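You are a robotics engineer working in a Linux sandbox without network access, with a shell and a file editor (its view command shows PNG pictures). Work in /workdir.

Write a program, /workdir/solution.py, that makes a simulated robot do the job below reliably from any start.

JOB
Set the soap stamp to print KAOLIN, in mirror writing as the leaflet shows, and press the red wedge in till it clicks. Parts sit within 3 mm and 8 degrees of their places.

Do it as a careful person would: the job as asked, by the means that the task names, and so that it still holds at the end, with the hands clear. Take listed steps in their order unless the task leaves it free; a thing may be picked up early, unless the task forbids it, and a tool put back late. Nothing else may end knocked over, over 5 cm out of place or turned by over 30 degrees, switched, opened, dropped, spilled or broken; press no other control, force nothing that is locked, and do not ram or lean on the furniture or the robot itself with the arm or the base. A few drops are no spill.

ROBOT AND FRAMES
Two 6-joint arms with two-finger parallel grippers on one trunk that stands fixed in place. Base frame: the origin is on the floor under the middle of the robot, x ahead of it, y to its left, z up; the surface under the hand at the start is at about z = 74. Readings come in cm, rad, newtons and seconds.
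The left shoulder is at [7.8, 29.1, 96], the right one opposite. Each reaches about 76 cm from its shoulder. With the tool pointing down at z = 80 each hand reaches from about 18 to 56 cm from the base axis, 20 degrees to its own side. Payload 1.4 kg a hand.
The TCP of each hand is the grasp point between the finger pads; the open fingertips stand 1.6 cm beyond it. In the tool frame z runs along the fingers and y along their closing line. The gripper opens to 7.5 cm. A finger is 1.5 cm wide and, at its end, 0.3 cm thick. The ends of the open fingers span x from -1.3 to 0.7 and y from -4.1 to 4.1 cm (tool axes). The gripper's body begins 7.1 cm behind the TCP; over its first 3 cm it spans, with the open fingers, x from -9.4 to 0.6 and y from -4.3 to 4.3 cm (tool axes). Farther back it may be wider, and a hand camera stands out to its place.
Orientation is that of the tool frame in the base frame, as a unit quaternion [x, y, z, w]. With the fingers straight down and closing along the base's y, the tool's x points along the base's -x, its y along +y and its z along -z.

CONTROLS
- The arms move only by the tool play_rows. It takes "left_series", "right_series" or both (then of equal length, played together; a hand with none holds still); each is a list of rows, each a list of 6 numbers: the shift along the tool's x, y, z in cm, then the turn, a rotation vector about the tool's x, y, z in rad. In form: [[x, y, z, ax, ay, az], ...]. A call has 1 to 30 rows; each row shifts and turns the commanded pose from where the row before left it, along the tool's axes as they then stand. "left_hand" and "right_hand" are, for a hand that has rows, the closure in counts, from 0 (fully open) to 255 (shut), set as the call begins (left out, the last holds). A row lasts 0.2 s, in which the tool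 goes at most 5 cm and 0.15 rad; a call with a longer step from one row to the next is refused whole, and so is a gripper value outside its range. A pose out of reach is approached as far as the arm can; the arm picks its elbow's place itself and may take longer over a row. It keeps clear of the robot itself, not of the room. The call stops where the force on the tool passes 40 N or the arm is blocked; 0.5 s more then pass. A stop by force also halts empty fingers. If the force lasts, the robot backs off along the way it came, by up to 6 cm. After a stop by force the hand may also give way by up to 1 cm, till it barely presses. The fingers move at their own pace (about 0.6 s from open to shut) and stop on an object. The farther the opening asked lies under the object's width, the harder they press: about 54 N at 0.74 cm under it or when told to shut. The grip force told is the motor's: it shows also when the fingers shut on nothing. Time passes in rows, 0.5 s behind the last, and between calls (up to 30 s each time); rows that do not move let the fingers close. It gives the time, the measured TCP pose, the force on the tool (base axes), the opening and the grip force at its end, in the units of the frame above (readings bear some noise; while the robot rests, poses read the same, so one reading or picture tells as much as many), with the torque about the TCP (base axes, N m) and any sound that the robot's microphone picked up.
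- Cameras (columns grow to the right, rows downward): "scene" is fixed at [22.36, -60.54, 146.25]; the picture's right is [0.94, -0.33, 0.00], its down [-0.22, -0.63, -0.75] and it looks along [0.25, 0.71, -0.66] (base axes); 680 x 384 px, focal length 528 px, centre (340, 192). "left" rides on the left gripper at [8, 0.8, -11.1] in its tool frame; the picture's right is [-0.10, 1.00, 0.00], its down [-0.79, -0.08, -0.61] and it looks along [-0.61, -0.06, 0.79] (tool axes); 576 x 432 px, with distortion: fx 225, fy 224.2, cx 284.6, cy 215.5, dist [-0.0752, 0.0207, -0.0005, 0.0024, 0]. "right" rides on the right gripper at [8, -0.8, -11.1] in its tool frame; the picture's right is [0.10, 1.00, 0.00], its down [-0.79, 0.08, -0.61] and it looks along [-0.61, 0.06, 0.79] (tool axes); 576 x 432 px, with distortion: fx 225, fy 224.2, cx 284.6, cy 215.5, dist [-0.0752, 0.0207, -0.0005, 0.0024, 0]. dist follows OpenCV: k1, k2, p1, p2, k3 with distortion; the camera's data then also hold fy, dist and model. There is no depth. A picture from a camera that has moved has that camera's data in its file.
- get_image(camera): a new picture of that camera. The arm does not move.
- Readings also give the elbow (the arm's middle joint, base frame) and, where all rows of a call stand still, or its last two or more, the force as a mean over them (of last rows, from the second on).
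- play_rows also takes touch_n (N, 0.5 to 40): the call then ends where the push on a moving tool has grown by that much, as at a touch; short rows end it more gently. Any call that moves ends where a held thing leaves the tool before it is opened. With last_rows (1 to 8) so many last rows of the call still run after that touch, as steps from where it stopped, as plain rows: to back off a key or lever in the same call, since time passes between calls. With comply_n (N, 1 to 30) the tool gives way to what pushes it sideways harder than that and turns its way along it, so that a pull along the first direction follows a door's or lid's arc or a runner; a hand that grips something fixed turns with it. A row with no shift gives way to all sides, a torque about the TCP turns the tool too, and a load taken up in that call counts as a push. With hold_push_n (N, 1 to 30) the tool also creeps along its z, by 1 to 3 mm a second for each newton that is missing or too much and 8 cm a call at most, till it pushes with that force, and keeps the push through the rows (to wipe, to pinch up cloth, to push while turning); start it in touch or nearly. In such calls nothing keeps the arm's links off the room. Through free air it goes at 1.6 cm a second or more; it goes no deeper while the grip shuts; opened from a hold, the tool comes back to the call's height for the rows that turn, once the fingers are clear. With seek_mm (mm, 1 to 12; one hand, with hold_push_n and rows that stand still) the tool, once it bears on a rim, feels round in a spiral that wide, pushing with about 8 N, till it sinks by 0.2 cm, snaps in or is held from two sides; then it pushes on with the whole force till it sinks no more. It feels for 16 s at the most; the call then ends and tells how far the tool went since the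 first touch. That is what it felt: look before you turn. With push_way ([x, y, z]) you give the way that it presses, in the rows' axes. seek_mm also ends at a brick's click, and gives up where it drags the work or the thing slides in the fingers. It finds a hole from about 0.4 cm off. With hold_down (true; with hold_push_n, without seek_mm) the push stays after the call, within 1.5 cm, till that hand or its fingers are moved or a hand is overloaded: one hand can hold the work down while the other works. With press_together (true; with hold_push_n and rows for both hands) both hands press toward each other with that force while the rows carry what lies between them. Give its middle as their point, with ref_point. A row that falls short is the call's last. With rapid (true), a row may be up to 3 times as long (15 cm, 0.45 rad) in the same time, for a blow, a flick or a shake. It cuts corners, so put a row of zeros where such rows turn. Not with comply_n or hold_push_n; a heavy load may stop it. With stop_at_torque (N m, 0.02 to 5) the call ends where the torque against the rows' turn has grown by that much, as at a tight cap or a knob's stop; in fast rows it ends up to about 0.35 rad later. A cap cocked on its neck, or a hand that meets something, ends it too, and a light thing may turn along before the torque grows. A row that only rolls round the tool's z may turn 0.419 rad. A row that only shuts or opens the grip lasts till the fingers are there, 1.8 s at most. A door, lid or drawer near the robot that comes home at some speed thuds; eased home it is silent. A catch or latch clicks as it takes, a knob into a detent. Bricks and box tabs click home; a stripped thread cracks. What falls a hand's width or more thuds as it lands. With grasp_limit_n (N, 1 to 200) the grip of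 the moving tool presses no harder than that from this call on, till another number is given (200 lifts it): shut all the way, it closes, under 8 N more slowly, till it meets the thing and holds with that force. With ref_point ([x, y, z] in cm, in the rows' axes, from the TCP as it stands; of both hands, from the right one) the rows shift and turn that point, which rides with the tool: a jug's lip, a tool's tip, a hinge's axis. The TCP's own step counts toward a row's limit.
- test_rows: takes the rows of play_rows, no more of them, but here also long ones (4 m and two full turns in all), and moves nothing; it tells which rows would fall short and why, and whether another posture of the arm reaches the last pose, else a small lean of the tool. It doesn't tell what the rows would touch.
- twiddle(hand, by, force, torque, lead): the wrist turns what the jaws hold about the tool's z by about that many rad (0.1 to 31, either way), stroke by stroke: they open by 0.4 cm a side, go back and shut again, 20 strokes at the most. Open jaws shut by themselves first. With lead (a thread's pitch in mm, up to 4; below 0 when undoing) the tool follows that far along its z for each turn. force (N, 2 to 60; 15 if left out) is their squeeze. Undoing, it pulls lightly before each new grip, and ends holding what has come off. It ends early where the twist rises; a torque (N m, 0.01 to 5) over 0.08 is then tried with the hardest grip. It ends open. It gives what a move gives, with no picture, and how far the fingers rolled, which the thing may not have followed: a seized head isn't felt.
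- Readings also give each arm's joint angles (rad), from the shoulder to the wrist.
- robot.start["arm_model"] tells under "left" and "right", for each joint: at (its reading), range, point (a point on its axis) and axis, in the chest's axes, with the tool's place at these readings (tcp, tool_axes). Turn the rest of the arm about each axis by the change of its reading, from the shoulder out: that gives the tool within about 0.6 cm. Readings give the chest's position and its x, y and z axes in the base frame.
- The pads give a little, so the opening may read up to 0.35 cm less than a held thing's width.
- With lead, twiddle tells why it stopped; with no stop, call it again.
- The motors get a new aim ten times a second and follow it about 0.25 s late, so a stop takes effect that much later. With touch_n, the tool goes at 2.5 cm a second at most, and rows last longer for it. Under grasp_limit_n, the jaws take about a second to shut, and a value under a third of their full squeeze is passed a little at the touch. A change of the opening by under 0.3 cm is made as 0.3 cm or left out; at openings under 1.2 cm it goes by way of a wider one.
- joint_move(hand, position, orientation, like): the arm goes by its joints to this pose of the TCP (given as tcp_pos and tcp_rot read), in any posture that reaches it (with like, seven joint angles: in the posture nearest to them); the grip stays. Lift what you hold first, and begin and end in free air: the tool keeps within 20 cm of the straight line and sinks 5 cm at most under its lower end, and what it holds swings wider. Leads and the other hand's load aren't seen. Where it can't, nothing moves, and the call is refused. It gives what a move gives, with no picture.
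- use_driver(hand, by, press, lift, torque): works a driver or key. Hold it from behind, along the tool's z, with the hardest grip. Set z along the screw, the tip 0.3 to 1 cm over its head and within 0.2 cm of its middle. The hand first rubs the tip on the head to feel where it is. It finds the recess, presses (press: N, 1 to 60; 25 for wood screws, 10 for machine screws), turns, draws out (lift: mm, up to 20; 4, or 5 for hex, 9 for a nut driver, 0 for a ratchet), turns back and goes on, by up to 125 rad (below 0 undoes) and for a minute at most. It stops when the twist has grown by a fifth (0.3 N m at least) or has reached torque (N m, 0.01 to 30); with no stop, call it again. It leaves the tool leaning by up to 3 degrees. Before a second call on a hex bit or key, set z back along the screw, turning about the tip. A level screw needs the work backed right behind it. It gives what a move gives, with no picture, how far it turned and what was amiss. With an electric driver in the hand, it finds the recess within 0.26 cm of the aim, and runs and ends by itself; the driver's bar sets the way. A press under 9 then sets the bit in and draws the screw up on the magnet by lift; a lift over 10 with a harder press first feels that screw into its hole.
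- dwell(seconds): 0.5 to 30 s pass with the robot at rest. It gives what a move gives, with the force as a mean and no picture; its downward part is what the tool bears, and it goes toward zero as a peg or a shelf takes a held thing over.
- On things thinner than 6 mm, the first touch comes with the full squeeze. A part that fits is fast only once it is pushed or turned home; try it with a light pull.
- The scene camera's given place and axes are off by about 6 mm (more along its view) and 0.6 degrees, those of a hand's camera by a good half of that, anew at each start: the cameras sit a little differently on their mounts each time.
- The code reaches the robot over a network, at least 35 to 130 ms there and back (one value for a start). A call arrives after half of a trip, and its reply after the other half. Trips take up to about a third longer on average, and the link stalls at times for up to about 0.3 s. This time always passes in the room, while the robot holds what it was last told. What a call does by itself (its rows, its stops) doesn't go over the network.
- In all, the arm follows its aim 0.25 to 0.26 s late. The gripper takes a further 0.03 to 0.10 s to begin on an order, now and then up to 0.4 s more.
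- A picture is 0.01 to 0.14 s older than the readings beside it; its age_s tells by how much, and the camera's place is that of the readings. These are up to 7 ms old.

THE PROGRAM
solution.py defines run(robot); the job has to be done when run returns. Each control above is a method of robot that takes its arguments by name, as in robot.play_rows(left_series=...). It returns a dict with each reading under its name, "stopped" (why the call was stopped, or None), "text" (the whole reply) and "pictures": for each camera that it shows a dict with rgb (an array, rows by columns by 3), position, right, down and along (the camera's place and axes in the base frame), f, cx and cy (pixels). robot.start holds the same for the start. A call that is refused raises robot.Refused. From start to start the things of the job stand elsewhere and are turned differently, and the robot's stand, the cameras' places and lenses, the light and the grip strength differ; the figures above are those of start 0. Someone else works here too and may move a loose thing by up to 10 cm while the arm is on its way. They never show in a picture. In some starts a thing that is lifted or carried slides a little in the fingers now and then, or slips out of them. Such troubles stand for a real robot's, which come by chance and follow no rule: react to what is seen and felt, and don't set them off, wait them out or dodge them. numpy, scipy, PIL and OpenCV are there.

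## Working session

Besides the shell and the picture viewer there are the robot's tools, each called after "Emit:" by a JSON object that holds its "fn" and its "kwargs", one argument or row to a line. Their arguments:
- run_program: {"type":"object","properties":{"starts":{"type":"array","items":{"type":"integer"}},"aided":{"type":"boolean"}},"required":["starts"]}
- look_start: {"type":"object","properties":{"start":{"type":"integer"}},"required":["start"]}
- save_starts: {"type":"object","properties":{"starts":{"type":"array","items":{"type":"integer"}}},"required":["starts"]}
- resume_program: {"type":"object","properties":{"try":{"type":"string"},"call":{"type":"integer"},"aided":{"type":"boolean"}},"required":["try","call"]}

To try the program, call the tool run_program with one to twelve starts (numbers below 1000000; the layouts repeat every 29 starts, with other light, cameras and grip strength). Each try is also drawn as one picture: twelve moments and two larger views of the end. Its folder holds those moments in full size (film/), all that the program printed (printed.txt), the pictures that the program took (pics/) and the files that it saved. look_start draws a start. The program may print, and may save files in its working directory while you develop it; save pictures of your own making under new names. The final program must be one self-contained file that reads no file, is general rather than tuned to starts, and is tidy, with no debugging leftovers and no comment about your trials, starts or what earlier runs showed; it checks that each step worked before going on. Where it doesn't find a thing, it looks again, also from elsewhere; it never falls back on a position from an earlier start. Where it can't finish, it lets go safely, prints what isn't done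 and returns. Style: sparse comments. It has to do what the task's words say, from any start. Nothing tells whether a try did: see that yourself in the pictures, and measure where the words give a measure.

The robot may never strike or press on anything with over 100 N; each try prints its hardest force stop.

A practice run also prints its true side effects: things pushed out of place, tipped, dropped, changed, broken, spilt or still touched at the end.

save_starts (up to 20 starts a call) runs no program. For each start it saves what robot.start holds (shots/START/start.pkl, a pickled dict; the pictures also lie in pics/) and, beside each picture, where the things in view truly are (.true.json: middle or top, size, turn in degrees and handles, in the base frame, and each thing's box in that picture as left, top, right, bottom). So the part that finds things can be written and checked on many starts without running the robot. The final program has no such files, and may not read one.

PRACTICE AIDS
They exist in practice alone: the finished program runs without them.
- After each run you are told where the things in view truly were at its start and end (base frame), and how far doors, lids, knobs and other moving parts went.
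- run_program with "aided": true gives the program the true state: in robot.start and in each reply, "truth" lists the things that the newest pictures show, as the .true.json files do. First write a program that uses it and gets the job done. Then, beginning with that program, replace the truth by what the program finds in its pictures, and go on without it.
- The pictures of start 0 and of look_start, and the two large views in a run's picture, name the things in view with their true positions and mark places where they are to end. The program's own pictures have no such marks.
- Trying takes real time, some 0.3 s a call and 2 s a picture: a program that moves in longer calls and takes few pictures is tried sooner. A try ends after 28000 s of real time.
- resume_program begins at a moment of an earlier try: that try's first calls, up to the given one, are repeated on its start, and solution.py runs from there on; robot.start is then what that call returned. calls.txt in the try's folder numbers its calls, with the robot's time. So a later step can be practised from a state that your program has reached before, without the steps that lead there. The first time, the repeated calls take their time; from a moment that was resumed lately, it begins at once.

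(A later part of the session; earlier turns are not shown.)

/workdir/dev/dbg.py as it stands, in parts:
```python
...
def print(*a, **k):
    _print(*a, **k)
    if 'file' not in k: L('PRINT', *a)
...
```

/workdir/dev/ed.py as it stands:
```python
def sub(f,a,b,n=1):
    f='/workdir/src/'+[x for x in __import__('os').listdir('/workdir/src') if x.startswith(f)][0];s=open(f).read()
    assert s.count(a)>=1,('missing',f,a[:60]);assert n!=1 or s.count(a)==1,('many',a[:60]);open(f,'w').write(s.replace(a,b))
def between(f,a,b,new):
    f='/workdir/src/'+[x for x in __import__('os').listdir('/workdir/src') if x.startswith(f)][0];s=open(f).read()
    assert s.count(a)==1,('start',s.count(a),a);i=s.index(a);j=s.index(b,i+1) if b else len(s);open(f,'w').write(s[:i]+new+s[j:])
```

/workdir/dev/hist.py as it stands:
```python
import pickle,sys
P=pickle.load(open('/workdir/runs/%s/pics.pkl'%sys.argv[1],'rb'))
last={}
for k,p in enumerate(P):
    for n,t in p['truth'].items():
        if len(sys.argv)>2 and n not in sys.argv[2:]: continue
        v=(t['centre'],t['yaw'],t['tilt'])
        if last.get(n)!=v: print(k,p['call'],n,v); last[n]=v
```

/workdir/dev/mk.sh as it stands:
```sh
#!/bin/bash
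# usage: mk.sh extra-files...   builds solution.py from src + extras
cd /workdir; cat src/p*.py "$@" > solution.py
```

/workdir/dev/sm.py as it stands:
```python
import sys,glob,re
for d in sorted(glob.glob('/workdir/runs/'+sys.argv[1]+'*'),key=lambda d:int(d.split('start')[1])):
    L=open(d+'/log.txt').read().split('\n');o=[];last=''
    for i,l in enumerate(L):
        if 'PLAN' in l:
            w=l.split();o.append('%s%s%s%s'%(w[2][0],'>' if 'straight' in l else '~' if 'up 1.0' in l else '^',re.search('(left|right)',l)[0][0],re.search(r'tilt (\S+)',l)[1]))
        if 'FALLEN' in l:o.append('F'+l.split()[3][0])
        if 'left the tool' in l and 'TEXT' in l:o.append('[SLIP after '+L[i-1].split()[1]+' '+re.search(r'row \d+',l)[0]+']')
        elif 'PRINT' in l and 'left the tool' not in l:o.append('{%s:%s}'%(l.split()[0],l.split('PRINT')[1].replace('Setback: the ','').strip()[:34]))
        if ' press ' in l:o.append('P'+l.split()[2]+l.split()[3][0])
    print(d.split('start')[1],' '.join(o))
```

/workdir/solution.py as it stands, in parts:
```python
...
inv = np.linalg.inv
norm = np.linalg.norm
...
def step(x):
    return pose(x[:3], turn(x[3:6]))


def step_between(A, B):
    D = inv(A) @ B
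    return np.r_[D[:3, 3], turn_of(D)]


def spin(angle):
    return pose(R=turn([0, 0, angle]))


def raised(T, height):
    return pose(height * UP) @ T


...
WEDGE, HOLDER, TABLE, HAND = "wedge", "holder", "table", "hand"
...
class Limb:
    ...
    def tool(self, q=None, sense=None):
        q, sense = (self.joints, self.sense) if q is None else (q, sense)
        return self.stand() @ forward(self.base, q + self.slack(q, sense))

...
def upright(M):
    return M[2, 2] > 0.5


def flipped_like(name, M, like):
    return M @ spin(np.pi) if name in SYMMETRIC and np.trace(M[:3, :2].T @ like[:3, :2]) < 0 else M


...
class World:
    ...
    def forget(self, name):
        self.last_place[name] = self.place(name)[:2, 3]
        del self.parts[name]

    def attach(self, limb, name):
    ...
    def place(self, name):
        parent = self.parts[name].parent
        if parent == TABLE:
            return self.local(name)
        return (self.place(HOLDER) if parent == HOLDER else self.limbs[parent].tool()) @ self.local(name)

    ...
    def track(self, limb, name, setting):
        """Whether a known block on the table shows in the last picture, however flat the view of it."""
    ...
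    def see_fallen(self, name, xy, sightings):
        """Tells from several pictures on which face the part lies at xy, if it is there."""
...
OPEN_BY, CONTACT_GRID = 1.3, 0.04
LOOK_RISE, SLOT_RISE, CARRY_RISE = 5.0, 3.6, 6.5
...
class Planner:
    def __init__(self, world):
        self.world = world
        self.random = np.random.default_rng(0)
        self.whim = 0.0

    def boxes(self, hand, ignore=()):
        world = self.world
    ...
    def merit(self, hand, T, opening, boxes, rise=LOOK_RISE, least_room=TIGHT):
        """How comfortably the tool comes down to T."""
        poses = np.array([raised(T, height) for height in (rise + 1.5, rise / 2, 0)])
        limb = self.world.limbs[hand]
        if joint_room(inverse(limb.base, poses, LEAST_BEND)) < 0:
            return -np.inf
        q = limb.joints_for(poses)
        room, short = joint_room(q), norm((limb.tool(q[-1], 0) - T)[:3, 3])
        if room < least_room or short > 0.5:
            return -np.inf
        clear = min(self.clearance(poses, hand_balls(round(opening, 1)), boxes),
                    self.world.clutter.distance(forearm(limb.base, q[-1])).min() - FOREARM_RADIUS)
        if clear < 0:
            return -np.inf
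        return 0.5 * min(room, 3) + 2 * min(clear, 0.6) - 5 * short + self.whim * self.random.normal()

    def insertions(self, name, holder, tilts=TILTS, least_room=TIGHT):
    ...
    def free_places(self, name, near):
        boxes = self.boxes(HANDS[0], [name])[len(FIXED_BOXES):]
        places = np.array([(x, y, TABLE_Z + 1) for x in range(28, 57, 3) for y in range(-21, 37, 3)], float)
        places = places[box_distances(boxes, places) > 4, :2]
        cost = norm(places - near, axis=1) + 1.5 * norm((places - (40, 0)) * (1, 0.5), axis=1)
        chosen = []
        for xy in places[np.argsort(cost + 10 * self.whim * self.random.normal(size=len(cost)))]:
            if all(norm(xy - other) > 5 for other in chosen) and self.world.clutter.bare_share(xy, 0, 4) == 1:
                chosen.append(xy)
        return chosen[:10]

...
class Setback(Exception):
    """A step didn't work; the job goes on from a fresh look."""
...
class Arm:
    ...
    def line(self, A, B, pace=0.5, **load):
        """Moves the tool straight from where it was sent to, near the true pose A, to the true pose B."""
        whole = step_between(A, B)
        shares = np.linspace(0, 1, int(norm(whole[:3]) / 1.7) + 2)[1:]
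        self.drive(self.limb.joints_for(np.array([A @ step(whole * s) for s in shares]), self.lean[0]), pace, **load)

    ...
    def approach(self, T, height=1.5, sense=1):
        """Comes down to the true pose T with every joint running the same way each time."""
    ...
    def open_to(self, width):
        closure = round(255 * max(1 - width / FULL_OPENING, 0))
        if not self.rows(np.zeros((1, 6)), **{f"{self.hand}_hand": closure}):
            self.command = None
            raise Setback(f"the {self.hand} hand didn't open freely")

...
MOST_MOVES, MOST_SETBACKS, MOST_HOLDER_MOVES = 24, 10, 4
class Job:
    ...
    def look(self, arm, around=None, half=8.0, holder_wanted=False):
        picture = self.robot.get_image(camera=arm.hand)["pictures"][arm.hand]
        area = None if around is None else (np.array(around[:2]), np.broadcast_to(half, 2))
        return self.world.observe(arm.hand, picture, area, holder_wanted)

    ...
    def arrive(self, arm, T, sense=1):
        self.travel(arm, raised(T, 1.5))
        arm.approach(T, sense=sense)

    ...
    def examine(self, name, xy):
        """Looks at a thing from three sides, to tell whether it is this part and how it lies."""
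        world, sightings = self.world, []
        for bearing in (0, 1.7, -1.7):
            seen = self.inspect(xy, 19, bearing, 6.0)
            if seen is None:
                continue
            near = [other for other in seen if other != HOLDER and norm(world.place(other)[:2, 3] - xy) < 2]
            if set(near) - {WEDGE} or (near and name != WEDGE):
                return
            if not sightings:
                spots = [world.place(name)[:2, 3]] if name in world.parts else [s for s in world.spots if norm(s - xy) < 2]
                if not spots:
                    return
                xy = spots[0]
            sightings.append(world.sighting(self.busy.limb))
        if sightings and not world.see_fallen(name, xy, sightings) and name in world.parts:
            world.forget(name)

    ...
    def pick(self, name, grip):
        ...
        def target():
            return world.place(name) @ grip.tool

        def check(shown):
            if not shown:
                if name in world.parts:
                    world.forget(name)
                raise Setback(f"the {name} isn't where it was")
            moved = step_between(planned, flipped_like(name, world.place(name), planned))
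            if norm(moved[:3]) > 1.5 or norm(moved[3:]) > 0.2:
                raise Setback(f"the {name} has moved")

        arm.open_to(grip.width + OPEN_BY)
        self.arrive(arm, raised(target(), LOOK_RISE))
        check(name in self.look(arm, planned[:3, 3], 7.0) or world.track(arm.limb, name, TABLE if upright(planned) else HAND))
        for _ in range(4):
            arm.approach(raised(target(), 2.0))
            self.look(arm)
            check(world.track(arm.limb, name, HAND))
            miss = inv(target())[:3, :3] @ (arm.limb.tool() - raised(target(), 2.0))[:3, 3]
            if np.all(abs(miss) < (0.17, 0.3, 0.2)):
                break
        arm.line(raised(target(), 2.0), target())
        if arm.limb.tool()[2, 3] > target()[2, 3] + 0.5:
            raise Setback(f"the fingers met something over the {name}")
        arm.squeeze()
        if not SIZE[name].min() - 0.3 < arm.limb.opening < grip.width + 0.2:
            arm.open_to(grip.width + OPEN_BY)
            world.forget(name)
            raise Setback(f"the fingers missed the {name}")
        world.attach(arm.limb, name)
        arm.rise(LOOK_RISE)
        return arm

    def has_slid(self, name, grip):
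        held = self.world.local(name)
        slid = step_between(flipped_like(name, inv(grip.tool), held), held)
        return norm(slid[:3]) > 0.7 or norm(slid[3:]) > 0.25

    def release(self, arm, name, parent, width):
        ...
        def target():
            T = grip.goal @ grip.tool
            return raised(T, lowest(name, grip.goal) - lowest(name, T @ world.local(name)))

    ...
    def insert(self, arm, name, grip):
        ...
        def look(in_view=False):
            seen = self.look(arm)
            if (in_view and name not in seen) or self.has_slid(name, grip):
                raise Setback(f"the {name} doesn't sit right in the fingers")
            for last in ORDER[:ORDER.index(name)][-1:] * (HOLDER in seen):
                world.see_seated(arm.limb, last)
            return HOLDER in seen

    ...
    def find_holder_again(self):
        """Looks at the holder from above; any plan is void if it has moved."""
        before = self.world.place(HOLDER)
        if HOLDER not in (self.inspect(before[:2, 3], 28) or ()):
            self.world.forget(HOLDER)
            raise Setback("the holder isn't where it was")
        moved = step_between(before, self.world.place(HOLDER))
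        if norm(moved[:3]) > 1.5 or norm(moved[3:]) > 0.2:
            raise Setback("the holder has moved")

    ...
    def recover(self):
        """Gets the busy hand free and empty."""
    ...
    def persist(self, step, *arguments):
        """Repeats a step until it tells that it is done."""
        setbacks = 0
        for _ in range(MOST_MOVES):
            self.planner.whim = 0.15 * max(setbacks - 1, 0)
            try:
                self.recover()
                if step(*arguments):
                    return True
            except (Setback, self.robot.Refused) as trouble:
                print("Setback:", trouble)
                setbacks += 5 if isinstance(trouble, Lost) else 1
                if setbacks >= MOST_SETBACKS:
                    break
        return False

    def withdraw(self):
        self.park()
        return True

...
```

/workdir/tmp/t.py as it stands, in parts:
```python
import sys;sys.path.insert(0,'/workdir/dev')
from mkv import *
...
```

View /workdir/tmp/a.png

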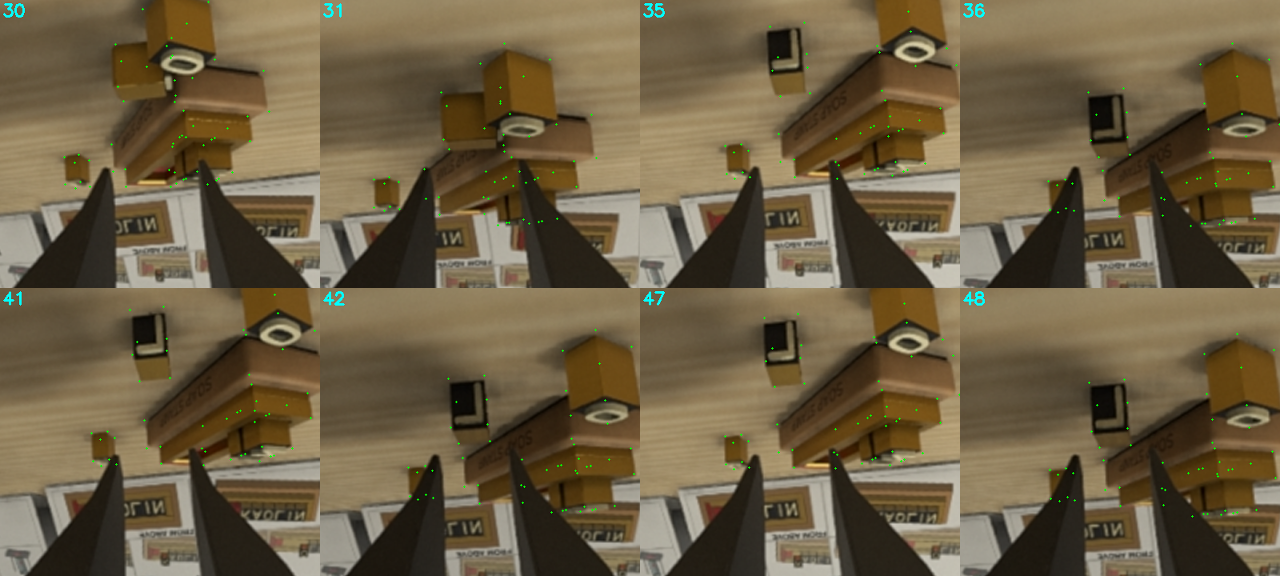

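```bash
cd /workdir && cat > tmp/e.py <<'EOF'
import sys;sys.path.insert(0,'/workdir/dev')
from ed import *
between('p6','        def check(shown):','        arm.line(raised(target(), 2.0), target())',
'''        arm.open_to(grip.width + OPEN_BY)
        self.arrive(arm, raised(target(), LOOK_RISE))
        setting = TABLE if upright(planned) else HAND
        if not (name in self.look(arm, planned[:3, 3], 7.0) or world.track(arm.limb, name, setting)):
            world.forget(name)
            raise Setback(f"the {name} isn't where it was")
        if far_apart(planned, flipped_like(name, world.place(name), planned)):
            raise Setback(f"the {name} has moved")
        for _ in range(4):
            arm.approach(raised(target(), 2.0))
            self.look(arm)
            world.track(arm.limb, name, HAND)
            miss = inv(target())[:3, :3] @ (arm.limb.tool() - raised(target(), 2.0))[:3, 3]
            if np.all(abs(miss) < (0.17, 0.3, 0.2)):
                break
''')
sub('p3','''        self.last_place[name] = self.place(name)[:2, 3]
        del self.parts[name]
''','''        if name in self.parts:
            self.last_place[name] = self.place(name)[:2, 3]
            del self.parts[name]
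''')
sub('p6','''        if sightings and not world.see_fallen(name, xy, sightings) and name in world.parts:''','''        if sightings and not world.see_fallen(name, xy, sightings):''')
sub('p6','''        moved = step_between(before, self.world.place(HOLDER))
        if norm(moved[:3]) > 1.5 or norm(moved[3:]) > 0.2:
''','''        if far_apart(before, self.world.place(HOLDER)):
''')
sub('p6','''        slid = step_between(flipped_like(name, inv(grip.tool), held), held)
        return norm(slid[:3]) > 0.7 or norm(slid[3:]) > 0.25
''','''        return far_apart(flipped_like(name, inv(grip.tool), held), held, 0.7, 0.25)
''')
sub('p1','''def spin(angle):''','''def far_apart(A, B, distance=1.5, angle=0.2):
    between = step_between(A, B)
    return norm(between[:3]) > distance or norm(between[3:]) > angle


def spin(angle):''')
sub('p4','''        self.whim = 0.0

''','''        self.failures = []

    def whim(self, *shape):
        """Chance grows with the failures, so that the same plan isn't made over and over."""
        return 0.15 * max(len(self.failures) - 1, 0) * self.random.normal(size=shape)

''')
sub('p4','''        return 0.5 * min(room, 3) + 2 * min(clear, 0.6) - 5 * short + self.whim * self.random.normal()
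''','''        failures = sum(other == hand and not far_apart(F, raised(T, F[2, 3] - T[2, 3]), 2, 0.25) for other, F in self.failures)
        return 0.5 * min(room, 3) + 2 * min(clear, 0.6) - 5 * short - 1.5 * failures + self.whim()
''')
sub('p4','''np.argsort(cost + 10 * self.whim * self.random.normal(size=len(cost)))''','''np.argsort(cost + 10 * self.whim(len(cost)))''')
between('p6','        setbacks = 0\n','    def withdraw(','''        setbacks, self.planner.failures = 0, []
        for _ in range(MOST_MOVES):
            try:
                self.recover()
                if step(*arguments):
                    return True
            except (Setback, self.robot.Refused) as trouble:
                print("Setback:", trouble)
                if self.busy:
                    self.planner.failures.append((self.busy.hand, self.busy.limb.tool()))
                setbacks += 5 if isinstance(trouble, Lost) else 1
                if setbacks >= MOST_SETBACKS:
                    break
        return False

''')
EOF
python3 tmp/e.py; dev/mk.sh dev/dbg.py; python3 -m pyflakes solution.py 2>/dev/null | head
```

```text
(no output)
```

Emit:
{"fn": "run_program", "kwargs": {
  "starts": [96,99,101],
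  "aided": true
}}

```text
start 96: the program ran to its end; ended at 687 s after 319 calls; force stops 0; side effects: none; picture: runs/047_start96/film.png
truly, at the start (base frame, cm): stamp holder middle [43.5, 5.7, 75.8], turned -97.0 degrees; letter n block middle [49.3, 15.4, 75.2], turned 141.0 degrees; letter i block middle [62.9, 8.8, 75.2], turned -124.0 degrees; letter l block middle [52.6, 3.1, 75.2], turned -25.0 degrees; letter o block middle [54.4, 23.9, 75.2], turned 134.0 degrees; letter a block middle [49.1, 19.1, 75.2], turned -177.0 degrees; letter k block middle [46.3, -5.5, 75.2], turned 9.0 degrees; lock wedge middle [33.8, 3.1, 75.0], turned -47.0 degrees; stand post middle [47.3, 52.5, 82.8], turned -90.0 degrees; letter e block middle [49.8, -3.0, 75.2], turned -90.0 degrees; clamp knob middle [47.3, 45.5, 75.0], turned -90.0 degrees; mould tube middle [53.3, -21.0, 80.0], turned -90.0 degrees; battery pack middle [47.3, 38.0, 76.2], turned -90.0 degrees; letter t block middle [43.3, 20.0, 75.2], turned -90.0 degrees; silicone end plug middle [47.8, -30.0, 75.0], turned -90.0 degrees; holder arm middle [55.3, 48.3, 74.7], turned -180.0 degrees
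truly, at the end (base frame, cm): stamp holder middle [43.5, 5.7, 75.8], turned -97.0 degrees; letter n block middle [44.1, 9.7, 77.9], turned -98.0 degrees; letter i block middle [43.9, 8.5, 77.9], turned 82.0 degrees; letter l block middle [43.7, 7.4, 77.9], turned -97.0 degrees; letter o block middle [43.6, 6.0, 77.9], turned 83.0 degrees; letter a block middle [43.4, 4.6, 77.9], turned -97.0 degrees; letter k block middle [43.2, 3.2, 77.9], turned -98.0 degrees; lock wedge middle [43.0, 1.7, 77.8], turned -97.0 degrees; stand post middle [47.3, 52.5, 82.8], turned -90.0 degrees; battery pack middle [47.3, 38.0, 76.2], turned -90.0 degrees; silicone end plug middle [47.8, -30.0, 75.0], turned -90.0 degrees; letter t block middle [43.3, 20.0, 75.2], turned -90.0 degrees; kaolin dose jar middle [56.3, 36.5, 76.7], turned -90.0 degrees; column mould base middle [54.8, -45.0, 82.5], turned -90.0 degrees; holder arm middle [55.3, 48.3, 74.7], turned -180.0 degrees; mould tube middle [53.3, -21.0, 80.0], turned -90.0 degrees
Setback: the left arm stopped: stopped in row 16 (left hand): the held thing left the tool; the commanded pose is now the measured one
Setback: the fingers missed the L
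Done: the stamp reads KAOLIN in mirror writing, and the wedge has clicked.
calls 319 pics 75 time 687.5 cpu 40

start 99: the program ran to its end; ended at 552 s after 266 calls; force stops 0; side effects: none; picture: runs/047_start99/film.png
truly, at the start (base frame, cm): stamp holder middle [62.8, 2.1, 75.8], turned -98.0 degrees; letter n block middle [52.2, 13.3, 75.2], turned -121.0 degrees; letter i block middle [48.2, 16.7, 75.2], turned 84.0 degrees; letter l block middle [55.9, 33.1, 75.2], turned 89.0 degrees; letter o block middle [36.5, 15.8, 75.2], turned -133.0 degrees; letter a block middle [57.6, 13.5, 75.2], turned -119.0 degrees; letter k block middle [46.2, 26.5, 75.2], turned 36.0 degrees; lock wedge middle [39.1, 28.0, 75.0], turned -78.0 degrees; letter t block middle [48.3, 30.0, 75.2], turned -90.0 degrees; battery pack middle [52.3, 48.0, 76.2], turned -90.0 degrees; mould tube middle [58.3, -11.0, 80.0], turned -90.0 degrees; silicone end plug middle [52.8, -20.0, 75.0], turned -90.0 degrees; letter e block middle [54.8, 7.0, 75.2], turned -90.0 degrees; kaolin dose jar middle [61.3, 46.5, 76.7], turned -90.0 degrees; clamp knob middle [52.3, 55.5, 75.0], turned -90.0 degrees; stand post middle [52.3, 62.5, 82.8], turned -90.0 degrees
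truly, at the end (base frame, cm): stamp holder middle [40.9, 0.9, 75.8], turned -100.0 degrees; letter n block middle [41.7, 4.9, 77.9], turned 80.0 degrees; letter i block middle [41.5, 3.7, 77.9], turned 80.0 degrees; letter l block middle [41.2, 2.5, 77.9], turned -100.0 degrees; letter o block middle [41.0, 1.2, 77.9], turned 80.0 degrees; letter a block middle [40.7, -0.2, 77.9], turned -100.0 degrees; letter k block middle [40.5, -1.6, 77.9], turned -100.0 degrees; lock wedge middle [40.2, -3.1, 77.8], turned -100.0 degrees; letter t block middle [48.3, 30.0, 75.2], turned -90.0 degrees; battery pack middle [52.3, 48.0, 76.2], turned -90.0 degrees; stand post middle [52.3, 62.5, 82.8], turned -90.0 degrees; clamp knob middle [52.3, 55.5, 75.0], turned -90.0 degrees; kaolin dose jar middle [61.3, 46.5, 76.7], turned -90.0 degrees; column mould base middle [59.8, -35.0, 82.5], turned -90.0 degrees; silicone end plug middle [52.8, -20.0, 75.0], turned -90.0 degrees; holder arm middle [60.3, 58.3, 74.7], turned -180.0 degrees
Setback: the left arm stopped: stopped in row 12 (left hand): the held thing left the tool; the commanded pose is now the measured one
Setback: the holder has moved
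Done: the stamp reads KAOLIN in mirror writing, and the wedge has clicked.
calls 266 pics 65 time 551.5 cpu 26

start 101: the program ran to its end; ended at 914 s after 402 calls; force stops 0; side effects: none; picture: runs/047_start101/film.png
truly, at the start (base frame, cm): stamp holder middle [48.6, -3.2, 75.8], turned -34.0 degrees; letter n block middle [51.6, -20.0, 75.2], turned 87.0 degrees; letter i block middle [40.5, 8.3, 75.2], turned 147.0 degrees; letter l block middle [60.2, -2.9, 75.2], turned -12.0 degrees; letter o block middle [38.4, -1.0, 75.2], turned 136.0 degrees; letter a block middle [41.7, 21.0, 75.2], turned -72.0 degrees; letter k block middle [49.2, 15.8, 75.2], turned -33.0 degrees; lock wedge middle [46.7, -23.9, 75.0], turned 91.0 degrees; letter t block middle [48.3, 10.0, 75.2], turned -90.0 degrees; battery pack middle [52.3, 28.0, 76.2], turned -90.0 degrees; letter e block middle [54.8, -13.0, 75.2], turned -90.0 degrees; clamp knob middle [52.3, 35.5, 75.0], turned -90.0 degrees; stand post middle [52.3, 42.5, 82.8], turned -90.0 degrees; kaolin dose jar middle [61.3, 26.5, 76.7], turned -90.0 degrees; mould tube middle [58.3, -31.0, 80.0], turned -90.0 degrees; holder arm middle [60.3, 38.3, 74.7], turned 180.0 degrees
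truly, at the end (base frame, cm): stamp holder middle [48.6, -3.2, 75.8], turned -33.0 degrees; letter n block middle [45.2, -0.9, 77.9], turned -34.0 degrees; letter i block middle [46.2, -1.6, 77.9], turned 146.0 degrees; letter l block middle [47.2, -2.3, 77.9], turned -34.0 degrees; letter o block middle [48.4, -3.0, 77.9], turned 146.0 degrees; letter a block middle [49.5, -3.8, 77.9], turned -34.0 degrees; letter k block middle [50.7, -4.6, 77.9], turned -33.0 degrees; lock wedge middle [52.0, -5.4, 77.8], turned 146.0 degrees; stand post middle [52.3, 42.5, 82.8], turned -90.0 degrees; silicone end plug middle [52.8, -40.0, 75.0], turned -90.0 degrees; clamp knob middle [52.3, 35.5, 75.0], turned -90.0 degrees; battery pack middle [52.3, 28.0, 76.2], turned -90.0 degrees; mould tube middle [58.3, -31.0, 80.0], turned -90.0 degrees; holder arm middle [60.3, 38.3, 74.7], turned 180.0 degrees; flower screen middle [61.8, -40.0, 75.1], turned -90.0 degrees; column mould base middle [59.8, -55.0, 82.5], turned -90.0 degrees
Setback: the right arm stopped: stopped in row 7 (right hand): the held thing left the tool; the commanded pose is now the measured one
Setback: the N isn't where it was
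Setback: the N isn't where it was
Done: the stamp reads KAOLIN in mirror writing, and the wedge has clicked.
calls 402 pics 95 time 914.0 cpu 52
```

```bash
cd /workdir && python3 dev/sm.py 047 | cut -c1-420; grep -B8 "missed the L" runs/047_start96/log.txt | cut -c1-150; grep -B6 -A6 "row 12" runs/047_start99/log.txt | cut -c1-130 | grep -v PRINT; python3 dev/hist.py 047_start99 holder | head -5; grep -B3 "N isn't where" runs/047_start101/log.txt | cut -c1-120
```

```text
96 N>l-0 I~l38 [SLIP after line row 16] FT I^l20 I^r44 I>r20 L>l20 {345:fingers missed the L} L~r30 L>r20 O>l10 A~l10 A>l10 K>l20 w>l10 P19T {682:Done: the stamp reads KAOLIN in mi} {688:calls 319 pics 75 time 687.5 cpu 4}
99 [SLIP after squeeze row 12] {92:holder has moved} N>l10 I>l0 L>l10 O>l10 A~l30 A>l10 K>l10 w>l20 P17T {546:Done: the stamp reads KAOLIN in mi} {552:calls 266 pics 65 time 551.5 cpu 2}
101 N>r0 [SLIP after line row 7] FT N^r10 N^r44 N>r0 {209:N isn't where it was} FT N^r44 N^l44 {305:N isn't where it was} FT N^r44 N>r0 I>l20 L~r44 L>l20 O>r20 A~l10 A>r20 K~l10 K>r20 w>r20 P17T {909:Done: the stamp reads KAOLIN in mi} {914:calls 402 pics 95 time 914.0 cpu 5}
  320 PLAN L call 139 straight left tilt 20 merit 6.6 at [51.41  3.24] q [-0.54  1.03  1.13  0.57 -0.03 -0.11]
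  335   approach [ 0.14 -0.03  0.17] bias [-4 -6 -2  2 -5 -6]
  335   pic 36 l ELh h:0.08 
  340   approach [-0.04  0.12  0.06] bias [-5 -4 -5  2 -6 -5]
  340   pic 37 l h h:0.00 
  340   track L False 
  342   line [ 0.  0. -2.] err [-0.05  0.11  0.01] F [0.1, 0.5, 1.5]
  344   squeeze 0.0 39.3
  345 PRINT Setback: the fingers missed the L
   64   approach [ 0.05  0.12 -0.14] bias [-2  1 -9  6 -6 -6]
   64   pic 11 l h h:0.02 
   68   approach [-0.05 -0.05 -0.05] bias [ -1   1 -10   6  -3  -3]
   68   pic 12 l h h:0.03 
   70   line [ 0.   0.  -1.6] err [-0.04 -0.06  0.01] F [-0.2, 0.9, 1.1]
   71   squeeze 0.72 56.7
   74   TEXT 33 play_rows ['stopped in row 12 (left hand): the held thing left the tool; the commanded pose is now the measured on
   76   line [0. 0. 0.] err [-0.   -0.04  0.01] F [-3.0, 0.9, -0.8]
   79   line [0. 0. 5.] err [-0.06 -0.05 -0.5 ] F [-1.2, 0.0, -1.5]
   86   approach [ 0.02 -0.    0.1 ] bias [-1  1 -8  4 -6 -4]
   86   pic 13 l   
   86  inspect [64.89  1.11] (28,)
   92   approach [ 0.08  0.1  -0.11] bias [-3 -1 -7  5 -5 -1]
   92   pic 14 l h h:0.02 
0 0 holder ([62.8, 2.1, 75.8], -98.0, 0)
13 41 holder ([61.6, 2.7, 75.8], -100.0, 0)
17 62 holder ([40.9, 0.9, 75.8], -100.0, 0)
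  209   approach [-0.01  0.03  0.08] bias [-3 -3 -9  8 -8  0]
  209   pic 22 r h h:0.02 
  209   track N False 
  209 PRINT Setback: the N isn't where it was
--
  305   approach [ 0.57  0.7  -0.93] bias [-16 -20   9  -5  -8 -14]
  305   pic 30 l O  
  305   track N False 
  305 PRINT Setback: the N isn't where it was
```

```bash
cd /workdir && grep -v "inspect\|approach" runs/047_start101/log.txt | awk '$1>=150 && $1<=306' | grep "PLAN\|FALLEN\|grip\|line\|squeeze" | cut -c1-150 | sed -n 1,34p; python3 dev/hist.py 047_start101 N | head -12
```

```text
  153   line [ 0.   0.  -1.7] err [-0.12 -0.07  0.1 ] F [-0.2, -1.1, 5.3]
  158   line [0. 0. 5.] err [0.07 0.02 0.41] F [-0.2, 0.5, -1.8]
  158 PLAN N call 66 stage [40. -6.] up -0.0>1.0 right tilt 44 merit 3.7 at [ 43.03 -12.8 ] q [ 0.23  0.77  1.75  0.56 -0.79 -1.56]
  176   line [ 0.  0. -2.] err [ 0.05 -0.   -0.1 ] F [0.8, -0.7, 1.2]
  177   squeeze 1.95 20.6
  180   line [0. 0. 5.] err [ 0.09 -0.02  0.13] F [0.3, -0.6, -2.2]
  192   pic 21 r NOh N:0.09 h:0.00 O:0.15  grip [-0.06  0.03 -1.91] rel [-0.99 -6.95  1.84] [ -2. -12. -14.] TRUE [-0.95 -6.96  1.7 ] yaw -13 tilt 170
  198   line [ 0.   0.  -1.7] err [0.27 0.12 0.29] F [-3.5, -1.2, 1.0]
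  202   line [0. 0. 5.] err [-0.02  0.03  0.39] F [0.1, -0.3, -1.1]
  202 PLAN N call 83 straight right tilt 0 merit 6.8 at [40.23 -5.83] q [ 0.52  0.81  1.56  0.75 -0.02  1.32]
  245   FALLEN N True [40.5 -6.3 75.2] z [ 0.  0. -1.] x [-0.67  0.75  0.  ] TRUE [40.8, -6.2, 75.2] 133.0 180
  245 PLAN N call 100 stage [40. -6.] up -1.0>-0.3 right tilt 44 merit 4.6 at [40.04 -6.72] q [ 0.58  0.53  2.34 -0.53 -0.12 -0.13]
  266   line [ 0.  0. -2.] err [-0.03  0.   -0.02] F [0.8, 0.0, 0.6]
  268   squeeze 1.36 20.0
  271   line [0. 0. 5.] err [0.21 0.07 0.42] F [-0.1, -0.4, -1.7]
  280   pic 29 r Nh N:0.05 h:0.00  grip [-0.12 -0.07 -1.56] rel [-0.77 -6.81  2.34] [-89. -70.  51.] TRUE [-0.71 -6.79  2.3 ] yaw 77 tilt 106
  287   line [ 0.   0.  -1.7] err [-0.14 -0.06  0.15] F [1.0, -0.5, 3.0]
  291   line [0. 0. 5.] err [0.05 0.03 0.45] F [-0.1, -0.2, -1.1]
  291 PLAN N call 116 stage [40. -6.] up -0.0>1.0 left tilt 44 merit 3.8 at [39.58 -5.73] q [-0.8   0.72  1.96 -0.32  0.05  0.05]
0 0 N ([51.6, -20.0, 75.2], 87.0, 0)
12 39 N ([46.8, -13.7, 74.7], -80.0, 90)
18 62 N ([43.3, -11.9, 79.4], 73.0, 90)
19 70 N ([43.2, -11.9, 74.7], 102.0, 90)
21 79 N ([40.6, -6.2, 79.6], 133.0, 170)
22 87 N ([40.8, -6.2, 75.2], 133.0, 180)
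29 112 N ([40.9, -6.2, 80.2], 43.0, 106)
30 121 N ([42.2, -15.7, 75.0], 41.0, 90)
37 148 N ([43.1, -17.4, 80.0], -139.0, 9)
38 156 N ([43.1, -17.7, 75.2], -139.0, 0)
40 164 N ([45.7, -1.3, 81.3], -34.0, 1)
41 166 N ([45.7, -1.6, 79.1], -34.0, 1)
```

```bash
cd /workdir && cat > tmp/e.py <<'EOF'
import sys;sys.path.insert(0,'/workdir/dev')
from ed import *
between('p6','''        arm.open_to(grip.width + OPEN_BY)
        self.arrive(arm, raised(target(), LOOK_RISE))
        setting''','        arm.line(raised(target(), 2.0), target())',
'''        def confirm():
            self.arrive(arm, raised(target(), LOOK_RISE))
            setting = TABLE if upright(planned) else HAND
            if not (name in self.look(arm, planned[:3, 3], 7.0) or world.track(arm.limb, name, setting)):
                world.forget(name)
                raise Setback(f"the {name} isn't where it was")
            if far_apart(planned, flipped_like(name, world.place(name), planned)):
                raise Setback(f"the {name} has moved")

        arm.open_to(grip.width + OPEN_BY)
        confirm()
        for attempt in range(4):
            arm.approach(raised(target(), 2.0))
            self.look(arm)
            shown = world.track(arm.limb, name, HAND)
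            miss = inv(target())[:3, :3] @ (arm.limb.tool() - raised(target(), 2.0))[:3, 3]
            if not shown and attempt == 0:
                confirm()
            elif np.all(abs(miss) < (0.17, 0.3, 0.2)):
                break
''')
EOF
python3 tmp/e.py; dev/mk.sh dev/dbg.py
```

```text
(no output)
```

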